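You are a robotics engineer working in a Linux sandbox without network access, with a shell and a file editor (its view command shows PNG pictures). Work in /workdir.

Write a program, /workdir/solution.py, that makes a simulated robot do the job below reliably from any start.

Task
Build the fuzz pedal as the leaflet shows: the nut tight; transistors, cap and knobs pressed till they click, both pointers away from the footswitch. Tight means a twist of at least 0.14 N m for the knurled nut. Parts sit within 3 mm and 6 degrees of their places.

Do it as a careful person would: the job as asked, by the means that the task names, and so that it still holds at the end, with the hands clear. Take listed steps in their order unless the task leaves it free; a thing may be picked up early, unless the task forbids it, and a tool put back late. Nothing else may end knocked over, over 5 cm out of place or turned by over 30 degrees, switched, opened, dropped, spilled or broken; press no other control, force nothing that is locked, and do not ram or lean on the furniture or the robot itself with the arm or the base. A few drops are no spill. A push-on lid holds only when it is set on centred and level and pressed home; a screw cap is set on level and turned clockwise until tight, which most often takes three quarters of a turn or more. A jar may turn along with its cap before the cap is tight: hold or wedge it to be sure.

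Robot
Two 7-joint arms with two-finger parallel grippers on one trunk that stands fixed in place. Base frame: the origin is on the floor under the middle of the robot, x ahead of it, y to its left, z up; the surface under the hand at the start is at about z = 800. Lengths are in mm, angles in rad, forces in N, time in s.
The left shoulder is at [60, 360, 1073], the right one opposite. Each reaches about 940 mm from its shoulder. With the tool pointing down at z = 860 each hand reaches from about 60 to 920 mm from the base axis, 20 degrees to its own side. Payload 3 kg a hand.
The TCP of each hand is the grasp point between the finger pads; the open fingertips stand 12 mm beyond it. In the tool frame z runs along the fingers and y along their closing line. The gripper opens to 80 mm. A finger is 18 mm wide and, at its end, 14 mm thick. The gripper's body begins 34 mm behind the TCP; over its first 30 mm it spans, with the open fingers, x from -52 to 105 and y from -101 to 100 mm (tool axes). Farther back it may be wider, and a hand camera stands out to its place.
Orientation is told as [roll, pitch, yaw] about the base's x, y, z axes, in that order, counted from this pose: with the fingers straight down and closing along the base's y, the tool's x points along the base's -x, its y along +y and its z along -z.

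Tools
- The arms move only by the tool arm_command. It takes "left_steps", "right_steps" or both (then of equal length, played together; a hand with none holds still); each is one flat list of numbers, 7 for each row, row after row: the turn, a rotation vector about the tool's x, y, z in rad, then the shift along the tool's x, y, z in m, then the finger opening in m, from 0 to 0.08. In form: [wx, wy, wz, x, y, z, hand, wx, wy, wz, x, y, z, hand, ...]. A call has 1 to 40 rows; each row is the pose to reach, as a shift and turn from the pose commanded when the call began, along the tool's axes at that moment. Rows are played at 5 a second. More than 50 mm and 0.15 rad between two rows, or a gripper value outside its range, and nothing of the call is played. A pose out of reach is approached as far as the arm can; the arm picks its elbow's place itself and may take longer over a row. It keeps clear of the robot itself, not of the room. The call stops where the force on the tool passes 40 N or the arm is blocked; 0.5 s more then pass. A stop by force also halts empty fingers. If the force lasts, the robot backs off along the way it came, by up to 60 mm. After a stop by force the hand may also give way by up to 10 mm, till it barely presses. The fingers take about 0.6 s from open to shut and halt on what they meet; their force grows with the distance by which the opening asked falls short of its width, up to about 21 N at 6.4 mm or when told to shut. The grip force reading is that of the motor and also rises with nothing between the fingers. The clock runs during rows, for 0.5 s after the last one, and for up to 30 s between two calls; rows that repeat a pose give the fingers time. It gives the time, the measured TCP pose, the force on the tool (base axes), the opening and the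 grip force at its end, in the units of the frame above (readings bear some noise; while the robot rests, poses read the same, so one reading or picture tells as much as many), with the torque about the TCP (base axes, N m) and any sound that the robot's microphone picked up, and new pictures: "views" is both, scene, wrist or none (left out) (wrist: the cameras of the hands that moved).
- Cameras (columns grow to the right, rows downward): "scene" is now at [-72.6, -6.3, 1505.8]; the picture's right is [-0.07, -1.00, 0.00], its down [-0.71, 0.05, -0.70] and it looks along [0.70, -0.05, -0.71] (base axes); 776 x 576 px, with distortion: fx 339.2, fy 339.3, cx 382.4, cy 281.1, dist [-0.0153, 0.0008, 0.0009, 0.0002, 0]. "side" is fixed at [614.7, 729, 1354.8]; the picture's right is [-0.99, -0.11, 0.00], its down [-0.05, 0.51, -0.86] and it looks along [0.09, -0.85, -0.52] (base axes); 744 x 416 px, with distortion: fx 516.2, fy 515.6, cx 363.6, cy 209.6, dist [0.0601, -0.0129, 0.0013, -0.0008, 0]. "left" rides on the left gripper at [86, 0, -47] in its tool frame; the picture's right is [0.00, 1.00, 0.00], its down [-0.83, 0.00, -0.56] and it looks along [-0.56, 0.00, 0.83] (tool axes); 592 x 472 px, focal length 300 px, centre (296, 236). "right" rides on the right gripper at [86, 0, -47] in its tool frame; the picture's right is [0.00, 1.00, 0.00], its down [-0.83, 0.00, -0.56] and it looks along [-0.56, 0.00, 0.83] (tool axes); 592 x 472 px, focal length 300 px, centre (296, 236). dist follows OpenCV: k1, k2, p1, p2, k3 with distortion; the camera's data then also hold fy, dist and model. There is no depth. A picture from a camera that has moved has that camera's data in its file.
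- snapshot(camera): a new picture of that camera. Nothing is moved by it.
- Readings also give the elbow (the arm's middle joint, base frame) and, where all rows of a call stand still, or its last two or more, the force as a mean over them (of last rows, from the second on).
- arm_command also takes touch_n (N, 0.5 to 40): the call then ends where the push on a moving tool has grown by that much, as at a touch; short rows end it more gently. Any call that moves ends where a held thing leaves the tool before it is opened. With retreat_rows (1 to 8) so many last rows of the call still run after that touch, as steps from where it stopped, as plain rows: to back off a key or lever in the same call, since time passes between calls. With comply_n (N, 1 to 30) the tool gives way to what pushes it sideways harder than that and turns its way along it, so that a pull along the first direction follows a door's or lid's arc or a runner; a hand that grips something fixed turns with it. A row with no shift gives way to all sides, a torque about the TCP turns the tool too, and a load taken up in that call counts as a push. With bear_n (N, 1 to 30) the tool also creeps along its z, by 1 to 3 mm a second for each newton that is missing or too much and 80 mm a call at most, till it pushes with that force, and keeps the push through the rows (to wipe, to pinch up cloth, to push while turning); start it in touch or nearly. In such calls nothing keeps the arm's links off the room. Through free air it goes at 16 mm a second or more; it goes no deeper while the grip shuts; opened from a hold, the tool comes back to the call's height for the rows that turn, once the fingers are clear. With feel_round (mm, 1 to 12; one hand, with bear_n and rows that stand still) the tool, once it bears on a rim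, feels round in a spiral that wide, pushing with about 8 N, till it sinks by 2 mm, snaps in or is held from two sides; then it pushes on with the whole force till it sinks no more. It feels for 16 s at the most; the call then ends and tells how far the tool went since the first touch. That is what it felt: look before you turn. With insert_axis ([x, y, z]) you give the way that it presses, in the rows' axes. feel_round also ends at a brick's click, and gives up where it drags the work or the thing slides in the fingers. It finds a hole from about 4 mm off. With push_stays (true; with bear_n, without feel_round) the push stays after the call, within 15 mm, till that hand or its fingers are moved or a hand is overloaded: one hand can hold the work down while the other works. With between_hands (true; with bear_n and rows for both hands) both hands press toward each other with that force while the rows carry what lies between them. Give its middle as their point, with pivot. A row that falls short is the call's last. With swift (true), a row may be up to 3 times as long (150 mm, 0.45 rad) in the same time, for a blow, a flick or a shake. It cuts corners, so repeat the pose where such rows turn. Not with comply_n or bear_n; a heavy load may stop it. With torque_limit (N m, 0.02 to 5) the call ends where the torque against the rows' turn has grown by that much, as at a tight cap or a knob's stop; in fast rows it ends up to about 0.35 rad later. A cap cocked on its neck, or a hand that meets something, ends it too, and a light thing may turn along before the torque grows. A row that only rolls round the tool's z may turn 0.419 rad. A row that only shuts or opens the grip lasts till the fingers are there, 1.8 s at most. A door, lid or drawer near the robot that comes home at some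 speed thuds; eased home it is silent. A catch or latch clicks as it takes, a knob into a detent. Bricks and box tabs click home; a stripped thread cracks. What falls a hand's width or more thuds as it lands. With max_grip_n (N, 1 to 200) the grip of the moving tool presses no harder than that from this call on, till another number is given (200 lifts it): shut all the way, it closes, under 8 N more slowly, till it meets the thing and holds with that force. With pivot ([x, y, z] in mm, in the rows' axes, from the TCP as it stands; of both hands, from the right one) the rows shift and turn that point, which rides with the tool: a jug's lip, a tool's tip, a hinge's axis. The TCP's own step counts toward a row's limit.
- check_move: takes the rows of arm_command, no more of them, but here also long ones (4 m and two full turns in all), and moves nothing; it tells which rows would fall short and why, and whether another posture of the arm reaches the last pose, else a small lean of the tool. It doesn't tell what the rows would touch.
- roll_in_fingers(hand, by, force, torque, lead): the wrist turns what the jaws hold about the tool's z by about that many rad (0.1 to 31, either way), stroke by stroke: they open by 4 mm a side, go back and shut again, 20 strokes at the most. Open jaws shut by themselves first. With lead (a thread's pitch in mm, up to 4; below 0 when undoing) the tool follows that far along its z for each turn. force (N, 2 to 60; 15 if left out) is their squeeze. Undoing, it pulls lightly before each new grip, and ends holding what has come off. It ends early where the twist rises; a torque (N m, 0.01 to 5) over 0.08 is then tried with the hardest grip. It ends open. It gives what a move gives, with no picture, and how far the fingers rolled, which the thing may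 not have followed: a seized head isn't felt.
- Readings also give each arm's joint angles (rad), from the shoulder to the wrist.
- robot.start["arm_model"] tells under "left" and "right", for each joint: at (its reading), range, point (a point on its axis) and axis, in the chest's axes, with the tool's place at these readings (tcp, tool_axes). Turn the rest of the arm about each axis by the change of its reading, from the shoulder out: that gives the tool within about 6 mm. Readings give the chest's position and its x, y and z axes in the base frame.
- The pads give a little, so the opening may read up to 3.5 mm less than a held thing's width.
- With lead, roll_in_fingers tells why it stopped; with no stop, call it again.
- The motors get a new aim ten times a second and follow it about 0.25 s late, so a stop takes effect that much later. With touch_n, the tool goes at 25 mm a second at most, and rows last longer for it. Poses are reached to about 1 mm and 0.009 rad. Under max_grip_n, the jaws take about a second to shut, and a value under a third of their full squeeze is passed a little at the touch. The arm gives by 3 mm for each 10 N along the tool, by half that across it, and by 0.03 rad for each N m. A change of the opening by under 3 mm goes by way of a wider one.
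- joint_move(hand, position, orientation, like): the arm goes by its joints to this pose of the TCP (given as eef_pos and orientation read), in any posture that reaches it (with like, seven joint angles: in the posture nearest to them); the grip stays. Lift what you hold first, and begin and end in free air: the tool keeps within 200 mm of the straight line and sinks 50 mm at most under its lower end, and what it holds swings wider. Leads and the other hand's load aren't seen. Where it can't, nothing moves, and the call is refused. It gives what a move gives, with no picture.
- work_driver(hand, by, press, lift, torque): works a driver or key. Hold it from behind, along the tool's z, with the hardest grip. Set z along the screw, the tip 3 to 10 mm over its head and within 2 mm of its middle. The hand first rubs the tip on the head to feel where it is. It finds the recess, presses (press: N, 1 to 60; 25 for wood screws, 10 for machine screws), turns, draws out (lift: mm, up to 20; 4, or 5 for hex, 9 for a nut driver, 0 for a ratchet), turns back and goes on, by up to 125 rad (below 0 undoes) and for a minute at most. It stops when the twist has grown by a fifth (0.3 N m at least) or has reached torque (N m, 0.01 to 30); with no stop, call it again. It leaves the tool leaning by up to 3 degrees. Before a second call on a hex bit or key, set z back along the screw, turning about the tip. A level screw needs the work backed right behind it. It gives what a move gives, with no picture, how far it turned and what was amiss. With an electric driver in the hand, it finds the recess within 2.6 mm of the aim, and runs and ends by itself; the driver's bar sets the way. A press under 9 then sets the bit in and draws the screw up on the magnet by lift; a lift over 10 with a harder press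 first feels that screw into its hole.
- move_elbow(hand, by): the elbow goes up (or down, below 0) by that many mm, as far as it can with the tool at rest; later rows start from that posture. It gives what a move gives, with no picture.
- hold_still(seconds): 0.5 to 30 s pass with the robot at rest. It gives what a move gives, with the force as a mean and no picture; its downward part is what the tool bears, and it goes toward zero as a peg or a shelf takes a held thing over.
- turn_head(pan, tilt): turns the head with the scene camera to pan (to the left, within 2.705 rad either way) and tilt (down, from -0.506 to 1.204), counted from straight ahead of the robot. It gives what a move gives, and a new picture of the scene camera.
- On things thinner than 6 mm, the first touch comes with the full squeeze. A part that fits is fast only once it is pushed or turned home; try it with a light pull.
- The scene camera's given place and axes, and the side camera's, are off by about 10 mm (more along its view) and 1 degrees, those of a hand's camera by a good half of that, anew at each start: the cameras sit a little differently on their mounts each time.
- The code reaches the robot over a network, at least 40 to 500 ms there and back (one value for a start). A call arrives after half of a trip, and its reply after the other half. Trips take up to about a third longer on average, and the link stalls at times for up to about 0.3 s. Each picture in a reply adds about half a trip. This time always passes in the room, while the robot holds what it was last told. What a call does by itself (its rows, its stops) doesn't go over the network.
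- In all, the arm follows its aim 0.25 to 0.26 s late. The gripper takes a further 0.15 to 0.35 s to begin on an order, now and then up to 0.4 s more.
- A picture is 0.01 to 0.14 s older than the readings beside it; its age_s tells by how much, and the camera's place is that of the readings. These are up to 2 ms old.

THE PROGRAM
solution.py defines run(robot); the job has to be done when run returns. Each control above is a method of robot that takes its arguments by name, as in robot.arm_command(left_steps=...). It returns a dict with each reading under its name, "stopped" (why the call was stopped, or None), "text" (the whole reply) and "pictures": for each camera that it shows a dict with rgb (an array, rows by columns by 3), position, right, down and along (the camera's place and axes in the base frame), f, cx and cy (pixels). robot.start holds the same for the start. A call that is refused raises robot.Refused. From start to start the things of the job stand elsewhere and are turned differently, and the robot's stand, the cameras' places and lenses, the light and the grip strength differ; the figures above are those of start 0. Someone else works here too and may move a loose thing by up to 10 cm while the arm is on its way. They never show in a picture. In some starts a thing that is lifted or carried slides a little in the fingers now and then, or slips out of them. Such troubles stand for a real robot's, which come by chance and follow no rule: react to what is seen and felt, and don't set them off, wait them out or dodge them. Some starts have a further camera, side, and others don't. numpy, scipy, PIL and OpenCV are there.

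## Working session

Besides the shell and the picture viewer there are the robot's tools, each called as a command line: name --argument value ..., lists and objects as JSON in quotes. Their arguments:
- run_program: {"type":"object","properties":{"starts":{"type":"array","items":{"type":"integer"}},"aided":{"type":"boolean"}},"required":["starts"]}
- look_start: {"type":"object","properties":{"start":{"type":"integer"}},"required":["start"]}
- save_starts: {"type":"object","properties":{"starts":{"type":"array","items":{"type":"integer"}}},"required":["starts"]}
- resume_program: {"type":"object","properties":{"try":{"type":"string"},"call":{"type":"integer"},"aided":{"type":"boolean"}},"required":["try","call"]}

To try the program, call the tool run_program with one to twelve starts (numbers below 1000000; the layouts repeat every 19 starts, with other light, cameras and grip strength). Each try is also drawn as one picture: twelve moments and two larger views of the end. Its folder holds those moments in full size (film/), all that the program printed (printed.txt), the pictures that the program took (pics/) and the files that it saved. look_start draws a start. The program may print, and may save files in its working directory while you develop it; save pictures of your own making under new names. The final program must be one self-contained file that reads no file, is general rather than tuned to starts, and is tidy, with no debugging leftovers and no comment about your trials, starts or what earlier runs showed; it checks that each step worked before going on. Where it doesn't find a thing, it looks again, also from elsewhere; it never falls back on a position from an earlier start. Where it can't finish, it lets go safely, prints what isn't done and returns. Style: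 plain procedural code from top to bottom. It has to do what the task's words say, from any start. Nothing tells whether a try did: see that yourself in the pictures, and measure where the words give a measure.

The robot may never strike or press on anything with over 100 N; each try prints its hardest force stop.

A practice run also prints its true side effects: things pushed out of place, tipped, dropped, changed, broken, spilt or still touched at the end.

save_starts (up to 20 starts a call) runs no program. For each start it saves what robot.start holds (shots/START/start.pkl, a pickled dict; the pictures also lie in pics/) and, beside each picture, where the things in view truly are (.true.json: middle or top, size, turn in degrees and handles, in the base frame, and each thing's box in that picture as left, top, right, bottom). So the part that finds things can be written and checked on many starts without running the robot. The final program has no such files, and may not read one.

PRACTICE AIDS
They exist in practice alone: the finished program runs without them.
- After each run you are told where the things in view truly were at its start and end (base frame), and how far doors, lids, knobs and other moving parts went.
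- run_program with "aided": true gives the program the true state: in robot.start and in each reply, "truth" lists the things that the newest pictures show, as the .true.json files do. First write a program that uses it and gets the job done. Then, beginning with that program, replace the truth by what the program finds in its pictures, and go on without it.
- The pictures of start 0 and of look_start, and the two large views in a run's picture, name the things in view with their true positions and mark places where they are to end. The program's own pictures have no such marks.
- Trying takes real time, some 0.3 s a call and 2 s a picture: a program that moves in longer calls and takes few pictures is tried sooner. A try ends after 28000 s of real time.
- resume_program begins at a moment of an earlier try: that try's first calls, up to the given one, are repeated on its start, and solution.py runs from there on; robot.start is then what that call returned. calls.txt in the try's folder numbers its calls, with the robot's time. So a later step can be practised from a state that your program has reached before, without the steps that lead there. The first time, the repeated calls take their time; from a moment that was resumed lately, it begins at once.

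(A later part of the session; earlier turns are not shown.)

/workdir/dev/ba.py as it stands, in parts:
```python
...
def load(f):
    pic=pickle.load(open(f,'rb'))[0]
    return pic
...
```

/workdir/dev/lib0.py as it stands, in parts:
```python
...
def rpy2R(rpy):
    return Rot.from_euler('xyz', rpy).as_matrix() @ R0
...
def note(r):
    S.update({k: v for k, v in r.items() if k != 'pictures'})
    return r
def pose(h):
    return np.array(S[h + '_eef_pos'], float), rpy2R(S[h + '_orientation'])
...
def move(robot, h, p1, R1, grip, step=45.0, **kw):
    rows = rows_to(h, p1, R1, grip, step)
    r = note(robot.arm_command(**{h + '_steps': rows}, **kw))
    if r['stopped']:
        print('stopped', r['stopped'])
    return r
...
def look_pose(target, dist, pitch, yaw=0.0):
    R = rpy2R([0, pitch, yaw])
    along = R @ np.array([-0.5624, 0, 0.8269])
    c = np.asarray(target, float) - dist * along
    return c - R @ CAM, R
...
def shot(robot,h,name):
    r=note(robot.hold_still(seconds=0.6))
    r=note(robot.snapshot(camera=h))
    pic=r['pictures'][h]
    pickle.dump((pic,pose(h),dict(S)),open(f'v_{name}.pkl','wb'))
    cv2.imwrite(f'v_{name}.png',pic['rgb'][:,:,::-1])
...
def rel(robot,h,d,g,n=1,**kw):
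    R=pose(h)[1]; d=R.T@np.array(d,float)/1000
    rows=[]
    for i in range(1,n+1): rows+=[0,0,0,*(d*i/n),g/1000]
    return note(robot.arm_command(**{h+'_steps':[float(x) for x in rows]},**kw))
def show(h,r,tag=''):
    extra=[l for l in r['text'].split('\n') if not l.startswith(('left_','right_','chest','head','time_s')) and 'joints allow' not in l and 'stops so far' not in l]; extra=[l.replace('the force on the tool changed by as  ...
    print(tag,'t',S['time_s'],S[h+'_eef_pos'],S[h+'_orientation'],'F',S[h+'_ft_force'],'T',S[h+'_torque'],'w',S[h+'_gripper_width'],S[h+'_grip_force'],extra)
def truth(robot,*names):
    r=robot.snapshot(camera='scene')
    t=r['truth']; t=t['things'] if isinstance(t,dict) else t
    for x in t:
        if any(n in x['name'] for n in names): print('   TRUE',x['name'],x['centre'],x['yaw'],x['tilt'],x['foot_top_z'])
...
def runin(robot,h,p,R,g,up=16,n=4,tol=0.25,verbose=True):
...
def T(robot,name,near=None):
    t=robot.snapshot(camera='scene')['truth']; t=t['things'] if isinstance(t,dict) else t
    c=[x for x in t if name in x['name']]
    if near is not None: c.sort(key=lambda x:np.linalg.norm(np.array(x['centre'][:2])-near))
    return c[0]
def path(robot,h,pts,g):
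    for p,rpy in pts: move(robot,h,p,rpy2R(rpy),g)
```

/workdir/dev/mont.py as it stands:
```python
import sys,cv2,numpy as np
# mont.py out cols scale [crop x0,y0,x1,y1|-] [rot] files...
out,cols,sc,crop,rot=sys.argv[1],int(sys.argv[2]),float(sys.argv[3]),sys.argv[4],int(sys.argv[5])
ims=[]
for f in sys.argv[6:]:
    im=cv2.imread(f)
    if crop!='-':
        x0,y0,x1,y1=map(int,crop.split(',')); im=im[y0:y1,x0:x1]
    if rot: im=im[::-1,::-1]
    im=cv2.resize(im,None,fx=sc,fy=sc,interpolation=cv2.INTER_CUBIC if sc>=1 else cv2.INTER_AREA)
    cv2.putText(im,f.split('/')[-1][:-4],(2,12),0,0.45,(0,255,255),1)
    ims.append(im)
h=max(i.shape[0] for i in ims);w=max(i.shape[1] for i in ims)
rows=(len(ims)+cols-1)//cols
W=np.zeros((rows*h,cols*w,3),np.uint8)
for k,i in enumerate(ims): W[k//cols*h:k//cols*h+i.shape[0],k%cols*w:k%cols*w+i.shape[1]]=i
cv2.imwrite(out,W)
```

View /workdir/runs/016_start0/film.png

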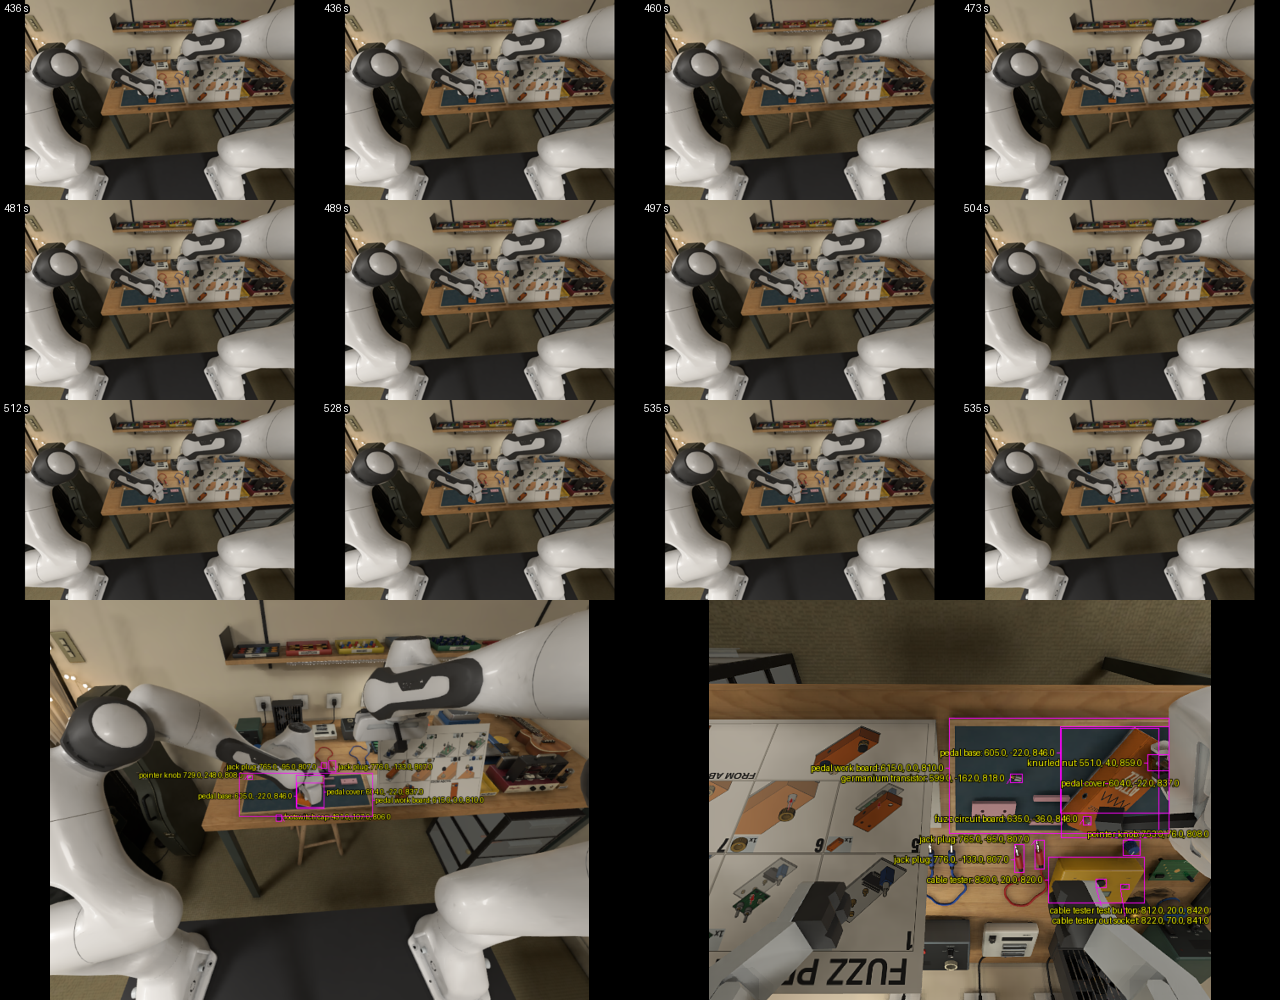

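```bash
cd /workdir; cat >> dev/lib0.py <<'EOF'
def roll(robot,h,a,g,n=1,dz=0,**kw):
    rows=[]
    for i in range(1,n+1): rows+=[0,0,a*i/n,0,0,dz*i/n/1000,g/1000]
    return note(robot.arm_command(**{h+'_steps':[float(x) for x in rows]},**kw))
def tq(robot,h,n=6):
    t=[]
    for i in range(n):
        r=note(robot.hold_still(seconds=0.5)); t.append(r[h+'_torque'])
    return np.mean(t,0).round(3), np.std(t,0).round(3), r[h+'_mean force']
def nb(robot):
    t=robot.snapshot(camera='scene')['truth']; t=t['things'] if isinstance(t,dict) else t
    d={x['name']:x for x in t}
    a,b=d['knurled nut'],d['pedal base']
    print('     nut',a['centre'],'base',b['centre'],b['yaw'],'rel',(a['yaw']-b['yaw'])%360)
EOF
cat dev/lib0.py - > solution.py <<'EOF'

def run(robot):
    note(robot.start)
    h='left'
    n=T(robot,'nut'); print(n)
    p=np.array(n['centre'],float)
    R=rpy2R([0,0,3.0])
    move(robot,h,[p[0],p[1],900],R,34)
    runin(robot,h,[p[0],p[1],890],R,34,n=2)
    r=rel(robot,h,[0,0,-20],34,n=3,touch_n=4); show(h,r,'at')
    r=rel(robot,h,[0,0,0],0); show(h,r,'grip')
    for lim in (0.08,0.1,0.12,0.14,0.16,0.18,0.2,0.25):
        r=roll(robot,h,0.4,0,n=10,bear_n=4,torque_limit=lim); show(h,r,f'roll {lim}'); nb(robot)
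        r=rel(robot,h,[0,0,0],30); r=rel(robot,h,[0,0,870-pose(h)[0][2]],30); r=rel(robot,h,[0,0,0],0)
EOF
```

```text
(no output)
```

resume_program --try "014_start0" --call 267 --aided true

```text
start 0: the program ran to its end; ended at 484 s after 48 calls; force stops 0; side effects: fuzz nut is still touched; picture: runs/017_start0/film.png
truly, at the start (base frame, mm): fuzz circuit board middle [659.0, -100.0, 840.0], turned -90.0 degrees; nine volt battery middle [777.0, -156.0, 816.0], turned -79.0 degrees; pedal cover middle [615.0, 105.0, 829.0], turned -90.0 degrees; germanium transistor middle [556.0, -246.0, 820.0], turned 81.0 degrees; germanium transistor middle [509.0, 32.0, 808.0], turned 86.0 degrees; knurled nut middle [730.0, 124.0, 805.0], turned 60.0 degrees; footswitch cap middle [491.0, 107.0, 806.0], turned 45.0 degrees; pointer knob middle [729.0, 248.0, 808.0], turned -48.0 degrees; pointer knob middle [753.0, 76.0, 808.0], turned -98.0 degrees; jack plug middle [768.0, -260.0, 807.0], turned -90.0 degrees; jack plug middle [768.0, -300.0, 807.0], turned -90.0 degrees; fuzz pedal leaflet middle [615.0, -485.0, 933.0], turned -90.0 degrees; jack plug middle [776.0, -133.0, 807.0], turned -74.0 degrees; jack plug middle [765.0, -95.0, 807.0], turned -74.0 degrees; cell tester middle [800.0, -420.0, 814.0], turned -90.0 degrees; pedal base middle [615.0, 0.0, 846.0], turned -90.0 degrees
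truly, at the end (base frame, mm): fuzz circuit board middle [642.0, -4.0, 846.0], turned -95.0 degrees; pedal cover middle [610.0, -1.0, 837.0], turned -95.0 degrees; germanium transistor middle [599.0, -162.0, 817.0], turned 129.0 degrees; knurled nut middle [550.0, 4.0, 859.0], turned 42.0 degrees; footswitch cap middle [491.0, 107.0, 806.0], turned 45.0 degrees; pointer knob middle [729.0, 248.0, 808.0], turned -48.0 degrees; pointer knob middle [753.0, 76.0, 808.0], turned -98.0 degrees; pedal base middle [610.0, -1.0, 846.0], turned -95.0 degrees; pedal work board middle [615.0, 0.0, 810.0], turned -90.0 degrees; jack plug middle [765.0, -95.0, 807.0], turned -74.0 degrees; cable tester test button middle [812.0, 20.0, 842.0], slid to -0.0 (shut 0.0, open 3.0); cable tester in socket middle [822.0, -30.0, 841.0], turned to 0.0 degrees (shut 0.0, open 30.0); jack plug middle [776.0, -133.0, 807.0], turned -74.0 degrees; cable tester out socket middle [822.0, 70.0, 841.0], turned to 0.0 degrees (shut 0.0, open 30.0); cable tester middle [830.0, 20.0, 820.0], turned -90.0 degrees; hook-up wire middle [760.0, 188.0, 802.0], turned -90.0 degrees
truly, parts that move: cable tester test button slides from 0 (shut) to 3 (open) mm: -0 at the start, -0 to -0 on the way, -0 at the end; cable tester in socket turns from 0 (shut) to 30 (open) degrees: 0 at the start, 0 to 0 on the way, 0 at the end; cable tester out socket turns from 0 (shut) to 30 (open) degrees: 0 at the start, 0 to 0 on the way, 0 at the end
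]
at t 443.3 [550.6, 4.1, 870.5] [-0.004, 0.002, 2.993] F [0.0, -0.1, 0.4] T [0.03, 0.02, -0.04] w 33.4 0.1 []
grip t 444.5 [550.7, 4.3, 870.6] [-0.002, 0.002, 2.993] F [0.0, 0.9, -0.1] T [-0.03, 0.02, 0.01] w 20.2 21.2 []
roll 0.08 t 446.5 [550.8, 4.2, 870.5] [-0.002, -0.002, 2.873] F [-0.2, -0.2, 0.1] T [0.03, -0.01, -0.06] w 20.2 20.9 ['stopped in row 4 (left hand): the torque grew by the amount asked; the commanded pose is now the measured one']
     nut [550.0, 4.0, 859.0] base [610.0, -1.0, 846.0] -95.0 rel 153.0
roll 0.1 t 451.0 [550.6, 4.2, 869.7] [-0.002, -0.002, 2.824] F [0.2, 0.4, 0.7] T [0.03, 0.03, -0.03] w 20.3 20.8 ['stopped in row 3 (left hand): the torque grew by the amount asked; the commanded pose is now the measured one']
     nut [550.0, 4.0, 859.0] base [610.0, -1.0, 846.0] -95.0 rel 150.0
roll 0.12 t 455.5 [550.5, 4.2, 869.6] [-0.002, -0.002, 2.787] F [0.6, -0.5, -0.2] T [-0.01, -0.01, -0.03] w 20.4 21.0 ['stopped in row 3 (left hand): the torque grew by the amount asked; the commanded pose is now the measured one']
     nut [550.0, 4.0, 859.0] base [610.0, -1.0, 846.0] -95.0 rel 147.0
roll 0.14 t 459.9 [550.5, 4.2, 869.6] [-0.002, -0.002, 2.749] F [1.3, -0.1, -0.2] T [-0.03, 0.03, -0.12] w 20.1 20.9 ['stopped in row 3 (left hand): the torque grew by the amount asked; the commanded pose is now the measured one']
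     nut [550.0, 4.0, 859.0] base [610.0, -1.0, 846.0] -95.0 rel 145.0
roll 0.16 t 464.3 [550.5, 4.2, 869.6] [0.0, 0.0, 2.711] F [0.0, 0.4, 0.5] T [-0.02, 0.03, -0.07] w 20.4 20.6 ['stopped in row 3 (left hand): the torque grew by the amount asked; the commanded pose is now the measured one']
     nut [550.0, 4.0, 859.0] base [610.0, -1.0, 846.0] -95.0 rel 143.0
roll 0.18 t 468.7 [550.6, 4.1, 869.6] [0.0, 0.0, 2.681] F [-0.3, 1.4, -0.9] T [0.02, 0.01, -0.05] w 20.5 20.8 ['stopped in row 3 (left hand): the torque grew by the amount asked; the commanded pose is now the measured one']
     nut [550.0, 4.0, 859.0] base [610.0, -1.0, 846.0] -95.0 rel 141.0
roll 0.2 t 473.3 [550.9, 4.1, 870.4] [0.0, 0.002, 2.613] F [0.1, -0.2, 0.2] T [0.04, 0.03, -0.02] w 20.4 21.0 ['stopped in row 3 (left hand): the torque grew by the amount asked; the commanded pose is now the measured one']
     nut [550.0, 4.0, 859.0] base [610.0, -1.0, 846.0] -95.0 rel 139.0
roll 0.25 t 480.4 [550.9, 3.6, 870.4] [0.002, 0.005, 2.217] F [-0.6, -2.5, 3.0] T [0.02, -0.01, 0.05] w 20.9 21.1 []
     nut [550.0, 4.0, 859.0] base [610.0, -1.0, 846.0] -95.0 rel 137.0
```

```bash
cd /workdir; cat runs/017_start0/printed.txt | cut -c1-330
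```

```text
{'name': 'knurled nut', 'centre': [550.0, 4.0, 859.0], 'size': [22.0, 21.0, 10.0], 'yaw': 66.0, 'tilt': 0, 'foot_top_z': [854.0, 864.0]}
  runin 0 [ 0.6 -0.2 -0.5] [ 3. -0.  4.]
  runin 1 [-0.5  0.1 -0.2] [-5. -2.  2.]
at t 443.3 [550.6, 4.1, 870.5] [-0.004, 0.002, 2.993] F [0.0, -0.1, 0.4] T [0.03, 0.02, -0.04] w 33.4 0.1 []
grip t 444.5 [550.7, 4.3, 870.6] [-0.002, 0.002, 2.993] F [0.0, 0.9, -0.1] T [-0.03, 0.02, 0.01] w 20.2 21.2 []
roll 0.08 t 446.5 [550.8, 4.2, 870.5] [-0.002, -0.002, 2.873] F [-0.2, -0.2, 0.1] T [0.03, -0.01, -0.06] w 20.2 20.9 ['stopped in row 4 (left hand): the torque grew by the amount asked; the commanded pose is now the measured one']
     nut [550.0, 4.0, 859.0] base [610.0, -1.0, 846.0] -95.0 rel 153.0
roll 0.1 t 451.0 [550.6, 4.2, 869.7] [-0.002, -0.002, 2.824] F [0.2, 0.4, 0.7] T [0.03, 0.03, -0.03] w 20.3 20.8 ['stopped in row 3 (left hand): the torque grew by the amount asked; the commanded pose is now the measured one']
     nut [550.0, 4.0, 859.0] base [610.0, -1.0, 846.0] -95.0 rel 150.0
roll 0.12 t 455.5 [550.5, 4.2, 869.6] [-0.002, -0.002, 2.787] F [0.6, -0.5, -0.2] T [-0.01, -0.01, -0.03] w 20.4 21.0 ['stopped in row 3 (left hand): the torque grew by the amount asked; the commanded pose is now the measured one']
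     nut [550.0, 4.0, 859.0] base [610.0, -1.0, 846.0] -95.0 rel 147.0
roll 0.14 t 459.9 [550.5, 4.2, 869.6] [-0.002, -0.002, 2.749] F [1.3, -0.1, -0.2] T [-0.03, 0.03, -0.12] w 20.1 20.9 ['stopped in row 3 (left hand): the torque grew by the amount asked; the commanded pose is now the measured one']
     nut [550.0, 4.0, 859.0] base [610.0, -1.0, 846.0] -95.0 rel 145.0
roll 0.16 t 464.3 [550.5, 4.2, 869.6] [0.0, 0.0, 2.711] F [0.0, 0.4, 0.5] T [-0.02, 0.03, -0.07] w 20.4 20.6 ['stopped in row 3 (left hand): the torque grew by the amount asked; the commanded pose is now the measured one']
     nut [550.0, 4.0, 859.0] base [610.0, -1.0, 846.0] -95.0 rel 143.0
roll 0.18 t 468.7 [550.6, 4.1, 869.6] [0.0, 0.0, 2.681] F [-0.3, 1.4, -0.9] T [0.02, 0.01, -0.05] w 20.5 20.8 ['stopped in row 3 (left hand): the torque grew by the amount asked; the commanded pose is now the measured one']
     nut [550.0, 4.0, 859.0] base [610.0, -1.0, 846.0] -95.0 rel 141.0
roll 0.2 t 473.3 [550.9, 4.1, 870.4] [0.0, 0.002, 2.613] F [0.1, -0.2, 0.2] T [0.04, 0.03, -0.02] w 20.4 21.0 ['stopped in row 3 (left hand): the torque grew by the amount asked; the commanded pose is now the measured one']
     nut [550.0, 4.0, 859.0] base [610.0, -1.0, 846.0] -95.0 rel 139.0
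roll 0.25 t 480.4 [550.9, 3.6, 870.4] [0.002, 0.005, 2.217] F [-0.6, -2.5, 3.0] T [0.02, -0.01, 0.05] w 20.9 21.1 []
     nut [550.0, 4.0, 859.0] base [610.0, -1.0, 846.0] -95.0 rel 137.0
```

```bash
cd /workdir; tail -2 runs/017_start0/calls.txt; cat dev/lib0.py - > solution.py <<'EOF'

def run(robot):
    note(robot.start)
    h='left'
    rel(robot,h,[0,0,0],40); rel(robot,h,[0,0,100],40,n=3)
    path(robot,h,[([560,100,1000],[0,0,1.0]),([560,150,1000],[0,0,0])],80)
    for nm,t in (('kc',[729,248,808]),('kb',[753,76,808]),('cap',[491,107,806])):
        for j,(pitch,yaw,d) in enumerate(((0.597,0,110),(0,0,105),(-0.35,0,120),(-0.35,1.57,120))):
            p,R=look_pose(t,d,pitch,yaw)
            if nm=='cap' : p,R=look_pose(t,d+25,pitch,yaw)
            p[2]=max(p[2],850)
            move(robot,h,p+[0,0,60],R,80); move(robot,h,p,R,80,touch_n=None) if 0 else move(robot,h,p,R,80)
            shot(robot,h,f'{nm}{j}')
            rel(robot,h,[0,0,70],80,n=2)
EOF
```

```text
314 482.5 s arm_command
315 483.7 s arm_command
```

resume_program --try "017_start0" --call 315 --aided true

```text
start 0: the program ran to its end; ended at 537 s after 64 calls; force stops 0; side effects: none; picture: runs/018_start0/film.png
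truly, at the start (base frame, mm): fuzz circuit board middle [659.0, -100.0, 840.0], turned -90.0 degrees; nine volt battery middle [777.0, -156.0, 816.0], turned -79.0 degrees; pedal cover middle [615.0, 105.0, 829.0], turned -90.0 degrees; germanium transistor middle [556.0, -246.0, 820.0], turned 81.0 degrees; germanium transistor middle [509.0, 32.0, 808.0], turned 86.0 degrees; knurled nut middle [730.0, 124.0, 805.0], turned 60.0 degrees; footswitch cap middle [491.0, 107.0, 806.0], turned 45.0 degrees; pointer knob middle [729.0, 248.0, 808.0], turned -48.0 degrees; pointer knob middle [753.0, 76.0, 808.0], turned -98.0 degrees; jack plug middle [768.0, -260.0, 807.0], turned -90.0 degrees; jack plug middle [768.0, -300.0, 807.0], turned -90.0 degrees; fuzz pedal leaflet middle [615.0, -485.0, 933.0], turned -90.0 degrees; jack plug middle [776.0, -133.0, 807.0], turned -74.0 degrees; jack plug middle [765.0, -95.0, 807.0], turned -74.0 degrees; cell tester middle [800.0, -420.0, 814.0], turned -90.0 degrees; pedal base middle [615.0, 0.0, 846.0], turned -90.0 degrees
truly, at the end (base frame, mm): fuzz circuit board middle [642.0, -4.0, 846.0], turned -95.0 degrees; pedal cover middle [610.0, -1.0, 837.0], turned -95.0 degrees; germanium transistor middle [599.0, -162.0, 817.0], turned 129.0 degrees; knurled nut middle [550.0, 4.0, 859.0], turned 42.0 degrees; footswitch cap middle [491.0, 107.0, 806.0], turned 45.0 degrees; pointer knob middle [729.0, 248.0, 808.0], turned -48.0 degrees; pointer knob middle [753.0, 76.0, 808.0], turned -98.0 degrees; pedal base middle [610.0, -1.0, 846.0], turned -95.0 degrees; pedal work board middle [615.0, 0.0, 810.0], turned -90.0 degrees; hook-up wire middle [760.0, 188.0, 802.0], turned -90.0 degrees; fuzz pedal leaflet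 middle [613.0, -488.0, 933.0], turned -90.0 degrees; cable tester test button middle [812.0, 20.0, 842.0], slid to -0.0 (shut 0.0, open 3.0); cable tester out socket middle [822.0, 70.0, 841.0], turned to 0.0 degrees (shut 0.0, open 30.0); jack plug middle [765.0, -95.0, 807.0], turned -74.0 degrees; cable tester in socket middle [822.0, -30.0, 841.0], turned to 0.0 degrees (shut 0.0, open 30.0); cable tester middle [830.0, 20.0, 820.0], turned -90.0 degrees
truly, parts that move: cable tester test button slides from 0 (shut) to 3 (open) mm: -0 at the start, -0 to -0 on the way, -0 at the end; cable tester in socket turns from 0 (shut) to 30 (open) degrees: 0 at the start, 0 to 0 on the way, 0 at the end; cable tester out socket turns from 0 (shut) to 30 (open) degrees: 0 at the start, 0 to 0 on the way, 0 at the end
```

```bash
cd /workdir; python dev/mont.py dev/m.png 4 2.2 226,166,366,306 1 runs/018_start0/v_kc?.png runs/018_start0/v_kb?.png runs/018_start0/v_cap?.png
```

```text
(no output)
```

View /workdir/dev/m.png

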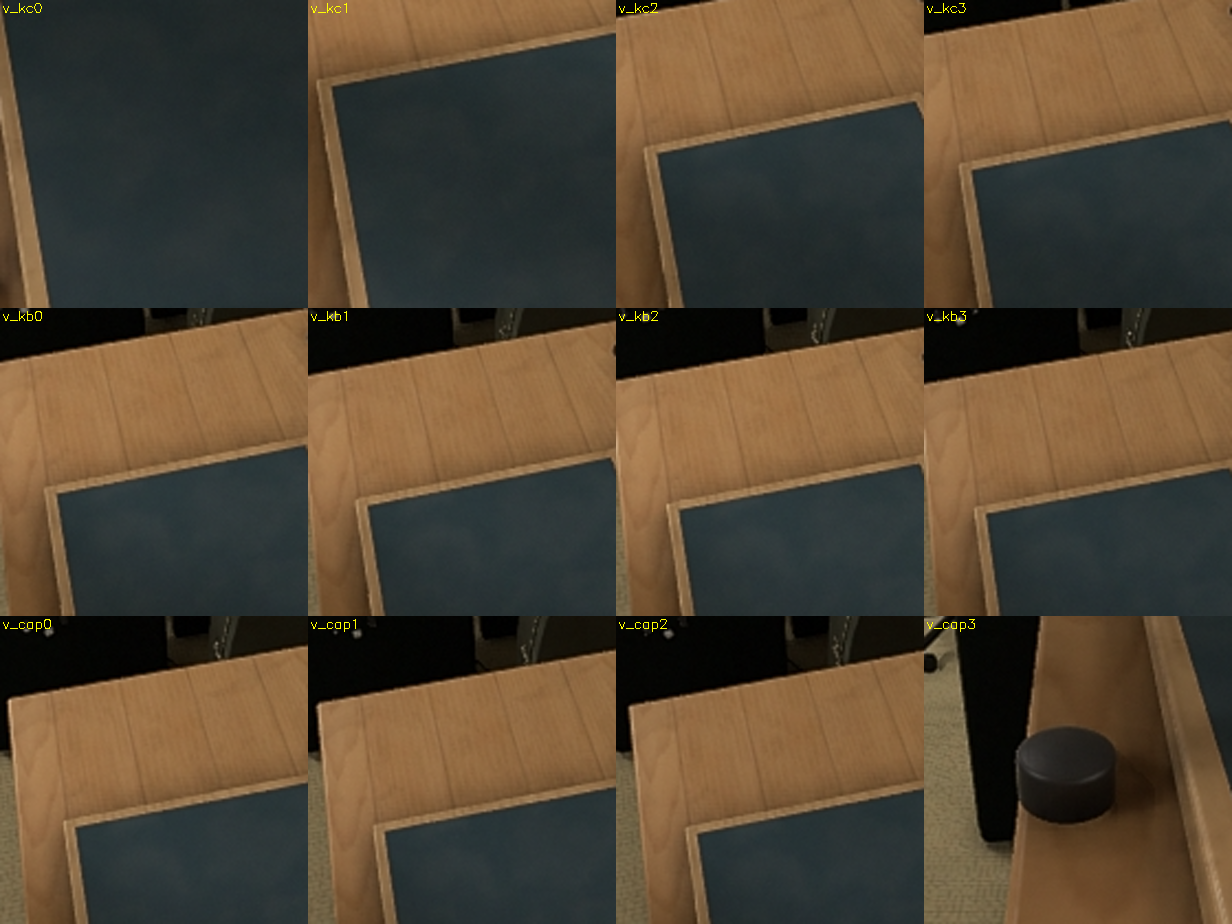

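```bash
cd /workdir; python - <<'EOF'
s=open('solution.py').read()
s=s.replace("path(robot,h,[([560,100,1000],[0,0,1.0]),([560,150,1000],[0,0,0])],80)","path(robot,h,[([560,100,1000],[0,0,3.8]),([560,100,1000],[0,0,5.0]),([560,150,1000],[0,0,0])],80)")
open('solution.py','w').write(s)
import pickle
st=pickle.load(open('shots/0/start.pkl','rb'))
import pprint; pprint.pprint(st['arm_model'],width=200,compact=True)
print([k for k in st])
EOF
```

```text
{'left': {'at': [-0.01484, -0.26669, 0.07575, 2.28673, 0.02217, 1.12085, 0.04852],
          'axis': [[0.0, 0.0, -1.0], [-0.0147, 0.9999, 0.0], [0.2634, 0.0039, -0.9647], [0.0583, 0.9981, 0.0199], [-0.8994, 0.0438, 0.4349], [0.0486, 0.9988, -0.0001], [0.0, 0.0001, 1.0]],
          'point': [[60.0, 360.0, 0.0], [60.0, 360.0, 0.0], [-23.2, 358.8, 304.8], [56.2, 353.7, 326.5], [437.3, 333.3, 233.8], [437.3, 333.3, 233.8], [525.2, 329.0, 126.8]],
          'range': [[-2.86234, 2.86234], [-1.72788, 1.72788], [-2.86234, 2.86234], [0.10472, 3.03687], [-2.86234, 2.86234], [-0.57596, 3.12414], [-3.64774, 2.07694]],
          'slides': [False, False, False, False, False, False, False],
          'tcp': [525.2, 329.0, 26.8],
          'tool_axes': [[-1.0, 0.0002, 0.0], [0.0002, 1.0, -0.0001], [0.0, -0.0001, -1.0]]},
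 'right': {'at': [0.11711, 0.15446, 0.08814, 1.76121, -0.01431, 1.22662, 0.20926],
           'axis': [[0.0, 0.0, 1.0], [-0.1169, 0.9931, 0.0], [0.1528, 0.018, 0.9881], [-0.2029, 0.9791, 0.0136], [0.9208, 0.1955, -0.3375], [-0.2076, 0.9782, 0.0001], [0.0, 0.0, -1.0]],
           'point': [[60.0, -360.0, 0.0], [60.0, -360.0, 0.0], [108.3, -354.3, 312.2], [188.1, -337.6, 299.6], [569.2, -257.9, 247.6], [569.2, -257.9, 247.6], [655.2, -239.7, 140.6]],
           'range': [[-2.86234, 2.86234], [-1.72788, 1.72788], [-2.86234, 2.86234], [0.10472, 3.03687], [-2.86234, 2.86234], [-0.57596, 3.12414], [-3.64774, 2.07694]],
           'slides': [False, False, False, False, False, False, False],
           'tcp': [655.2, -239.6, 40.6],
           'tool_axes': [[-1.0, 0.0002, 0.0], [0.0002, 1.0, 0.0], [0.0, 0.0, -1.0]]}}
['stopped', 'text', 'time_s', 'left_eef_pos', 'left_orientation', 'left_ft_force', 'left_torque', 'left_gripper_width', 'left_grip_force', 'left_joint angles', 'left_elbow', 'right_eef_pos', 'right_orientation', 'right_ft_force', 'right_torque', 'right_gripper_width', 'right_grip_force', 'right_joint angles', 'right_elbow', 'chest position', 'chest axes', 'head pan, tilt', 'pictures', 'arm_model']
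```

resume_program --try "017_start0" --call 315 --aided true

```text
start 0: the program ran to its end; ended at 561 s after 65 calls; force stops 0; side effects: none; picture: runs/019_start0/film.png
truly, at the start (base frame, mm): fuzz circuit board middle [659.0, -100.0, 840.0], turned -90.0 degrees; nine volt battery middle [777.0, -156.0, 816.0], turned -79.0 degrees; pedal cover middle [615.0, 105.0, 829.0], turned -90.0 degrees; germanium transistor middle [556.0, -246.0, 820.0], turned 81.0 degrees; germanium transistor middle [509.0, 32.0, 808.0], turned 86.0 degrees; knurled nut middle [730.0, 124.0, 805.0], turned 60.0 degrees; footswitch cap middle [491.0, 107.0, 806.0], turned 45.0 degrees; pointer knob middle [729.0, 248.0, 808.0], turned -48.0 degrees; pointer knob middle [753.0, 76.0, 808.0], turned -98.0 degrees; jack plug middle [768.0, -260.0, 807.0], turned -90.0 degrees; jack plug middle [768.0, -300.0, 807.0], turned -90.0 degrees; fuzz pedal leaflet middle [615.0, -485.0, 933.0], turned -90.0 degrees; jack plug middle [776.0, -133.0, 807.0], turned -74.0 degrees; jack plug middle [765.0, -95.0, 807.0], turned -74.0 degrees; cell tester middle [800.0, -420.0, 814.0], turned -90.0 degrees; pedal base middle [615.0, 0.0, 846.0], turned -90.0 degrees
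truly, at the end (base frame, mm): fuzz circuit board middle [642.0, -4.0, 846.0], turned -95.0 degrees; pedal cover middle [610.0, -1.0, 837.0], turned -95.0 degrees; germanium transistor middle [599.0, -162.0, 817.0], turned 129.0 degrees; knurled nut middle [550.0, 4.0, 859.0], turned 42.0 degrees; footswitch cap middle [491.0, 107.0, 806.0], turned 45.0 degrees; pointer knob middle [729.0, 248.0, 808.0], turned -48.0 degrees; pointer knob middle [753.0, 76.0, 808.0], turned -98.0 degrees; pedal base middle [610.0, -1.0, 846.0], turned -95.0 degrees; pedal work board middle [615.0, 0.0, 810.0], turned -90.0 degrees; hook-up wire middle [760.0, 188.0, 802.0], turned -90.0 degrees; fuzz pedal leaflet middle [613.0, -488.0, 933.0], turned -90.0 degrees; cable tester test button middle [812.0, 20.0, 842.0], slid to -0.0 (shut 0.0, open 3.0); cable tester out socket middle [822.0, 70.0, 841.0], turned to 0.0 degrees (shut 0.0, open 30.0); jack plug middle [765.0, -95.0, 807.0], turned -74.0 degrees; cable tester in socket middle [822.0, -30.0, 841.0], turned to 0.0 degrees (shut 0.0, open 30.0); cable tester middle [830.0, 20.0, 820.0], turned -90.0 degrees
truly, parts that move: cable tester test button slides from 0 (shut) to 3 (open) mm: -0 at the start, -0 to -0 on the way, -0 at the end; cable tester in socket turns from 0 (shut) to 30 (open) degrees: 0 at the start, 0 to 0 on the way, 0 at the end; cable tester out socket turns from 0 (shut) to 30 (open) degrees: 0 at the start, 0 to 0 on the way, 0 at the end; soldering station power switch turns from -7 (shut) to 7 (open) degrees: -7 at the start, -7 to -7 on the way, -7 at the end
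```

```bash
cd /workdir; python dev/mont.py dev/m.png 4 2.2 226,166,366,306 1 runs/019_start0/v_kc?.png runs/019_start0/v_kb?.png runs/019_start0/v_cap?.png
```

```text
(no output)
```

View /workdir/dev/m.png

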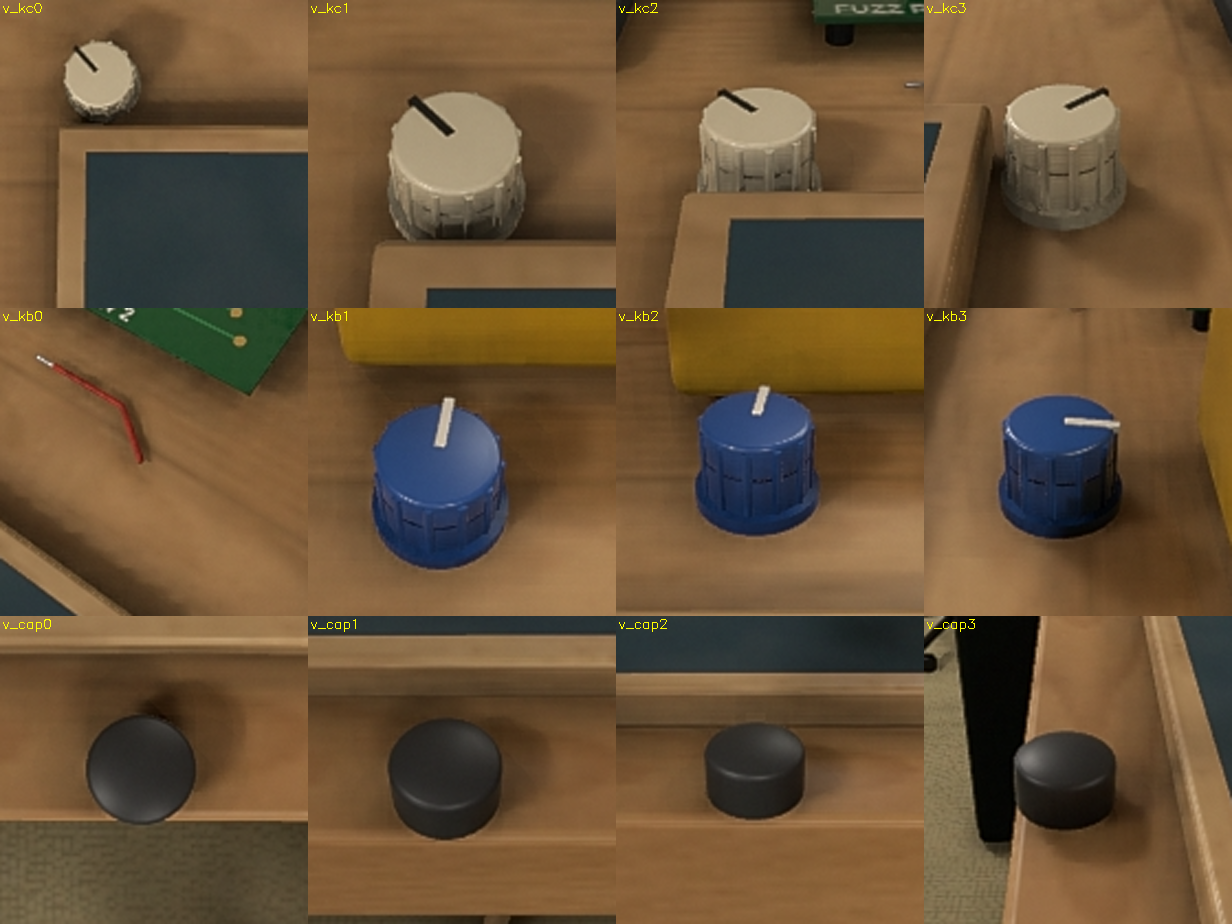

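```bash
cd /workdir; tail -1 runs/019_start0/calls.txt; cat dev/lib0.py - > solution.py <<'EOF'

def down(robot,h,n,g,step=6,t=3,tag='down'):
    for k in range(n):
        r=rel(robot,h,[0,0,-step],g,n=2,touch_n=t)
        if r['stopped']: break
    show(h,r,tag)
def run(robot):
    note(robot.start)
    h='left'; R=rpy2R([0,0,0])
    move(robot,h,[491,107,930],R,34)
    runin(robot,h,[491,107,835],R,34,n=2)
    r=rel(robot,h,[0,0,-20],34,n=3,touch_n=4); show(h,r,'at')
    r=rel(robot,h,[0,0,0],0); show(h,r,'grip')
    r=rel(robot,h,[0,0,110],0,n=3); truth(robot,'cap'); shot(robot,h,'c1')
    move(robot,h,[550.2,4.2,930],R,0)
    runin(robot,h,[550.2,4.2,900],R,0,n=3)
    down(robot,h,6,0); truth(robot,'cap')
    for f in (6,10):
        r=rel(robot,h,[0,0,-6],0,n=4,touch_n=f); show(h,r,f'push{f}'); truth(robot,'cap')
        if 'heard' in r['text']: break
    rel(robot,h,[0,0,0],34); rel(robot,h,[0,0,25],34); truth(robot,'cap'); shot(robot,h,'c2')
    rel(robot,h,[0,0,0],0)
    down(robot,h,6,0,t=3,tag='top')
    for f in (6,10,15,20):
        r=rel(robot,h,[0,0,-8],0,n=4,touch_n=f); show(h,r,f'press{f}'); truth(robot,'cap')
        if 'heard' in r['text']: break
    rel(robot,h,[0,0,40],0);truth(robot,'cap')
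    # cream knob
    R=rpy2R([0,0,0.8])
    move(robot,h,[729,248,930],R,32)
    runin(robot,h,[729,248,845],R,32,n=2)
    r=rel(robot,h,[0,0,-19],32,n=3,touch_n=4); show(h,r,'at')
    r=rel(robot,h,[0,0,0],0); show(h,r,'grip')
    r=rel(robot,h,[0,0,100],0,n=3); truth(robot,'knob'); shot(robot,h,'k1')
    R=rpy2R([0,0,0.8-np.radians(47-20)])
    move(robot,h,[665,8.2,925],R,0)
    runin(robot,h,[665,8.2,897],R,0,n=3)
    down(robot,h,6,0); truth(robot,'knob')
    rel(robot,h,[0,0,0],32); rel(robot,h,[0,0,25],32); truth(robot,'knob'); shot(robot,h,'k2')
EOF
```

```text
380 561.3 s arm_command
```

resume_program --try "019_start0" --call 380 --aided true

```text
start 0: the program ran to its end; ended at 625 s after 64 calls; force stops 1, the hardest at 40 N; side effects: none; picture: runs/020_start0/film.png
truly, at the start (base frame, mm): fuzz circuit board middle [659.0, -100.0, 840.0], turned -90.0 degrees; nine volt battery middle [777.0, -156.0, 816.0], turned -79.0 degrees; pedal cover middle [615.0, 105.0, 829.0], turned -90.0 degrees; germanium transistor middle [556.0, -246.0, 820.0], turned 81.0 degrees; germanium transistor middle [509.0, 32.0, 808.0], turned 86.0 degrees; knurled nut middle [730.0, 124.0, 805.0], turned 60.0 degrees; footswitch cap middle [491.0, 107.0, 806.0], turned 45.0 degrees; pointer knob middle [729.0, 248.0, 808.0], turned -48.0 degrees; pointer knob middle [753.0, 76.0, 808.0], turned -98.0 degrees; jack plug middle [768.0, -260.0, 807.0], turned -90.0 degrees; jack plug middle [768.0, -300.0, 807.0], turned -90.0 degrees; fuzz pedal leaflet middle [615.0, -485.0, 933.0], turned -90.0 degrees; jack plug middle [776.0, -133.0, 807.0], turned -74.0 degrees; jack plug middle [765.0, -95.0, 807.0], turned -74.0 degrees;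 cell tester middle [800.0, -420.0, 814.0], turned -90.0 degrees; pedal base middle [615.0, 0.0, 846.0], turned -90.0 degrees
truly, at the end (base frame, mm): fuzz circuit board middle [643.0, -4.0, 846.0], turned -95.0 degrees; pedal cover middle [610.0, -1.0, 837.0], turned -95.0 degrees; germanium transistor middle [599.0, -162.0, 817.0], turned 129.0 degrees; knurled nut middle [550.0, 4.0, 859.0], turned 42.0 degrees; footswitch cap middle [550.0, 4.0, 878.0], turned 44.0 degrees; pointer knob middle [665.0, 9.0, 866.0], turned -81.0 degrees; pointer knob middle [753.0, 76.0, 808.0], turned -98.0 degrees; pedal base middle [610.0, -1.0, 846.0], turned -95.0 degrees; pedal work board middle [615.0, 0.0, 810.0], turned -90.0 degrees; cable tester test button middle [812.0, 20.0, 842.0], slid to -0.0 (shut 0.0, open 3.0); cable tester in socket middle [822.0, -30.0, 841.0], turned to 0.0 degrees (shut 0.0, open 30.0); jack plug middle [765.0, -95.0, 807.0], turned -74.0 degrees; cable tester out socket middle [822.0, 70.0, 841.0], turned to 0.0 degrees (shut 0.0, open 30.0); cable tester middle [830.0, 20.0, 820.0], turned -90.0 degrees; jack plug middle [776.0, -133.0, 807.0], turned -74.0 degrees; hook-up wire middle [760.0, 188.0, 802.0], turned -90.0 degrees
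truly, parts that move: cable tester test button slides from 0 (shut) to 3 (open) mm: -0 at the start, -0 to -0 on the way, -0 at the end; cable tester in socket turns from 0 (shut) to 30 (open) degrees: 0 at the start, 0 to 0 on the way, 0 at the end; cable tester out socket turns from 0 (shut) to 30 (open) degrees: 0 at the start, 0 to 0 on the way, 0 at the end; soldering station power switch turns from -7 (shut) to 7 (open) degrees: -7 at the start, -7 to -7 on the way, -7 at the end
d): TOUCH']
   TRUE footswitch cap [550.0, 4.0, 880.0] 43.0 2 [873.0, 887.0]
push6 t 587.2 [550.7, 4.0, 889.8] [0.004, 0.001, 0.003] F [-0.9, -0.6, 1.7] T [0.0, -0.03, 0.04] w 20.9 21.2 ['stopped in row 3 (left hand): TOUCH']
   TRUE footswitch cap [550.0, 4.0, 880.0] 43.0 2 [873.0, 887.0]
push10 t 588.8 [550.4, 4.2, 888.5] [0.004, 0.001, 0.003] F [-0.7, 0.1, -0.7] T [-0.02, -0.06, 0.02] w 20.9 20.4 ['heard: snap', 'stopped in row 4 (left hand): TOUCH']
   TRUE footswitch cap [550.0, 4.0, 878.0] 43.0 0 [872.0, 885.0]
   TRUE footswitch cap [550.0, 4.0, 878.0] 44.0 0 [872.0, 885.0]
top t 597.1 [549.7, 4.1, 897.4] [0.004, 0.001, 0.003] F [-0.1, -0.8, 1.3] T [-0.01, 0.01, 0.0] w 0.0 16.4 ['stopped in row 2 (left hand): TOUCH']
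press6 t 598.2 [549.9, 4.0, 897.4] [0.004, 0.001, 0.003] F [-0.1, -0.1, 0.1] T [-0.02, 0.03, 0.0] w 0.0 16.2 ['stopped in row 3 (left hand): TOUCH']
   TRUE footswitch cap [550.0, 4.0, 878.0] 44.0 0 [872.0, 885.0]
press10 t 599.7 [550.0, 3.8, 897.4] [0.004, 0.001, 0.003] F [-1.0, -0.1, -0.3] T [0.03, -0.01, 0.01] w 0.0 17.0 ['stopped in row 3 (left hand): TOUCH']
   TRUE footswitch cap [550.0, 4.0, 878.0] 44.0 0 [872.0, 885.0]
press15 t 601.4 [550.0, 3.9, 897.4] [0.004, 0.001, 0.003] F [0.2, -0.2, 0.0] T [0.01, -0.02, 0.01] w 0.0 16.7 ['stopped in row 4 (left hand): TOUCH']
   TRUE footswitch cap [550.0, 4.0, 878.0] 44.0 0 [872.0, 885.0]
press20 t 603.0 [550.0, 3.9, 897.3] [-0.002, 0.0, 0.003] F [-4.3, 2.0, 17.7] T [0.05, 0.05, 0.0] w 0.0 16.5 []
   TRUE footswitch cap [550.0, 4.0, 878.0] 44.0 0 [872.0, 885.0]
   TRUE footswitch cap [550.0, 4.0, 878.0] 44.0 0 [872.0, 885.0]
  runin 0 [-0.5  1.4 -0.1] [-2. -8.  1.]
  runin 1 [-0.1 -0.8  0.4] [-1.  1. -1.]
at t 612.3 [729.0, 248.4, 825.5] [0.0, 0.002, 0.801] F [0.1, 1.0, 0.9] T [0.0, -0.01, -0.02] w 32.0 0.0 []
grip t 613.7 [728.9, 248.4, 825.8] [-0.002, 0.002, 0.801] F [-0.8, 0.1, -0.4] T [-0.01, -0.02, 0.04] w 17.6 20.8 []
   TRUE pointer knob [728.0, 248.0, 909.0] -51.0 0 [900.0, 917.0]
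   TRUE pointer knob [753.0, 76.0, 808.0] -98.0 0 [800.0, 817.0]
  runin 0 [-0.1 -0.1  0.2] [ 1. -2.  3.]
down t 621.3 [664.5, 6.9, 891.9] [0.0, -0.002, 0.33] F [1.1, 0.0, 0.7] T [0.01, 0.04, 0.03] w 17.8 20.9 ['stopped in row 2 (left hand): TOUCH']
   TRUE pointer knob [665.0, 7.0, 874.0] -78.0 0 [866.0, 883.0]
   TRUE pointer knob [753.0, 76.0, 808.0] -98.0 0 [800.0, 817.0]
   TRUE pointer knob [665.0, 9.0, 866.0] -81.0 0 [857.0, 874.0]
   TRUE pointer knob [753.0, 76.0, 808.0] -98.0 0 [800.0, 817.0]
```

```bash
cd /workdir; cat runs/020_start0/printed.txt | cut -c1-230; tail -1 runs/020_start0/calls.txt
```

```text
  runin 0 [-0.4  0.5  0.1] [3. 0. 0.]
  runin 1 [-0.4  0.1 -0.3] [3. 0. 0.]
at t 572.3 [491.2, 106.9, 815.9] [-0.006, 0.0, 0.0] F [0.3, -0.3, 0.6] T [-0.02, 0.01, -0.01] w 34.0 0.2 []
grip t 573.5 [491.2, 106.9, 816.0] [-0.006, 0.0, 0.0] F [0.4, -0.6, 0.1] T [0.0, -0.01, 0.0] w 21.1 20.8 []
   TRUE footswitch cap [491.0, 106.0, 916.0] 45.0 0 [910.0, 923.0]
  runin 0 [-0.2  0.1 -0.2] [-5. -3.  2.]
  runin 1 [ 0.6 -0.2 -1. ] [5. 4. 2.]
  runin 2 [-0.5 -0.1  0.4] [-3. -3. -7.]
down t 585.8 [550.7, 4.0, 889.8] [0.004, 0.001, 0.003] F [-0.1, 1.2, 1.1] T [0.01, -0.02, 0.03] w 20.9 21.1 ['stopped in row 2 (left hand): TOUCH']
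   TRUE footswitch cap [550.0, 4.0, 880.0] 43.0 2 [873.0, 887.0]
push6 t 587.2 [550.7, 4.0, 889.8] [0.004, 0.001, 0.003] F [-0.9, -0.6, 1.7] T [0.0, -0.03, 0.04] w 20.9 21.2 ['stopped in row 3 (left hand): TOUCH']
   TRUE footswitch cap [550.0, 4.0, 880.0] 43.0 2 [873.0, 887.0]
push10 t 588.8 [550.4, 4.2, 888.5] [0.004, 0.001, 0.003] F [-0.7, 0.1, -0.7] T [-0.02, -0.06, 0.02] w 20.9 20.4 ['heard: snap', 'stopped in row 4 (left hand): TOUCH']
   TRUE footswitch cap [550.0, 4.0, 878.0] 43.0 0 [872.0, 885.0]
   TRUE footswitch cap [550.0, 4.0, 878.0] 44.0 0 [872.0, 885.0]
top t 597.1 [549.7, 4.1, 897.4] [0.004, 0.001, 0.003] F [-0.1, -0.8, 1.3] T [-0.01, 0.01, 0.0] w 0.0 16.4 ['stopped in row 2 (left hand): TOUCH']
press6 t 598.2 [549.9, 4.0, 897.4] [0.004, 0.001, 0.003] F [-0.1, -0.1, 0.1] T [-0.02, 0.03, 0.0] w 0.0 16.2 ['stopped in row 3 (left hand): TOUCH']
   TRUE footswitch cap [550.0, 4.0, 878.0] 44.0 0 [872.0, 885.0]
press10 t 599.7 [550.0, 3.8, 897.4] [0.004, 0.001, 0.003] F [-1.0, -0.1, -0.3] T [0.03, -0.01, 0.01] w 0.0 17.0 ['stopped in row 3 (left hand): TOUCH']
   TRUE footswitch cap [550.0, 4.0, 878.0] 44.0 0 [872.0, 885.0]
press15 t 601.4 [550.0, 3.9, 897.4] [0.004, 0.001, 0.003] F [0.2, -0.2, 0.0] T [0.01, -0.02, 0.01] w 0.0 16.7 ['stopped in row 4 (left hand): TOUCH']
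   TRUE footswitch cap [550.0, 4.0, 878.0] 44.0 0 [872.0, 885.0]
press20 t 603.0 [550.0, 3.9, 897.3] [-0.002, 0.0, 0.003] F [-4.3, 2.0, 17.7] T [0.05, 0.05, 0.0] w 0.0 16.5 []
   TRUE footswitch cap [550.0, 4.0, 878.0] 44.0 0 [872.0, 885.0]
   TRUE footswitch cap [550.0, 4.0, 878.0] 44.0 0 [872.0, 885.0]
  runin 0 [-0.5  1.4 -0.1] [-2. -8.  1.]
  runin 1 [-0.1 -0.8  0.4] [-1.  1. -1.]
at t 612.3 [729.0, 248.4, 825.5] [0.0, 0.002, 0.801] F [0.1, 1.0, 0.9] T [0.0, -0.01, -0.02] w 32.0 0.0 []
grip t 613.7 [728.9, 248.4, 825.8] [-0.002, 0.002, 0.801] F [-0.8, 0.1, -0.4] T [-0.01, -0.02, 0.04] w 17.6 20.8 []
   TRUE pointer knob [728.0, 248.0, 909.0] -51.0 0 [900.0, 917.0]
   TRUE pointer knob [753.0, 76.0, 808.0] -98.0 0 [800.0, 817.0]
  runin 0 [-0.1 -0.1  0.2] [ 1. -2.  3.]
down t 621.3 [664.5, 6.9, 891.9] [0.0, -0.002, 0.33] F [1.1, 0.0, 0.7] T [0.01, 0.04, 0.03] w 17.8 20.9 ['stopped in row 2 (left hand): TOUCH']
   TRUE pointer knob [665.0, 7.0, 874.0] -78.0 0 [866.0, 883.0]
   TRUE pointer knob [753.0, 76.0, 808.0] -98.0 0 [800.0, 817.0]
   TRUE pointer knob [665.0, 9.0, 866.0] -81.0 0 [857.0, 874.0]
   TRUE pointer knob [753.0, 76.0, 808.0] -98.0 0 [800.0, 817.0]
444 625.0 s snapshot
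```

```bash
cd /workdir; grep -n -i 'force\|stop' runs/020_start0/calls.txt | head; cat dev/lib0.py - > solution.py <<'EOF'

def down(robot,h,n,g,step=6,t=3,tag='down'):
    for k in range(n):
        r=rel(robot,h,[0,0,-step],g,n=2,touch_n=t)
        if r['stopped']: break
    show(h,r,tag)
def run(robot):
    note(robot.start)
    h='left'
    rel(robot,h,[0,0,0],0)
    down(robot,h,8,0,t=3,tag='top')
    for f in (6,10,15):
        r=rel(robot,h,[0,0,-6],0,n=6,touch_n=f); show(h,r,f'press{f}'); truth(robot,'knob')
        if 'heard' in r['text']: break
    rel(robot,h,[0,0,10],0); rel(robot,h,[0,0,0],32)
    R=rpy2R([0,0,0.33])
    runin(robot,h,[665,8.6,900],R,32,n=2)
    r=rel(robot,h,[0,0,-20],32,n=3,touch_n=4); show(h,r,'at')
    r=rel(robot,h,[0,0,0],0); show(h,r,'grip'); truth(robot,'knob')
    for k in range(3):
        r=roll(robot,h,0.08,0,n=4); show(h,r,'roll'); truth(robot,'knob','base')
    r=rel(robot,h,[0,0,2],0,n=4); show(h,r,'pull'); truth(robot,'knob','base')
    rel(robot,h,[0,0,0],32); rel(robot,h,[0,0,25],32); truth(robot,'knob'); shot(robot,h,'k2')
EOF
```

```text
(no output)
```

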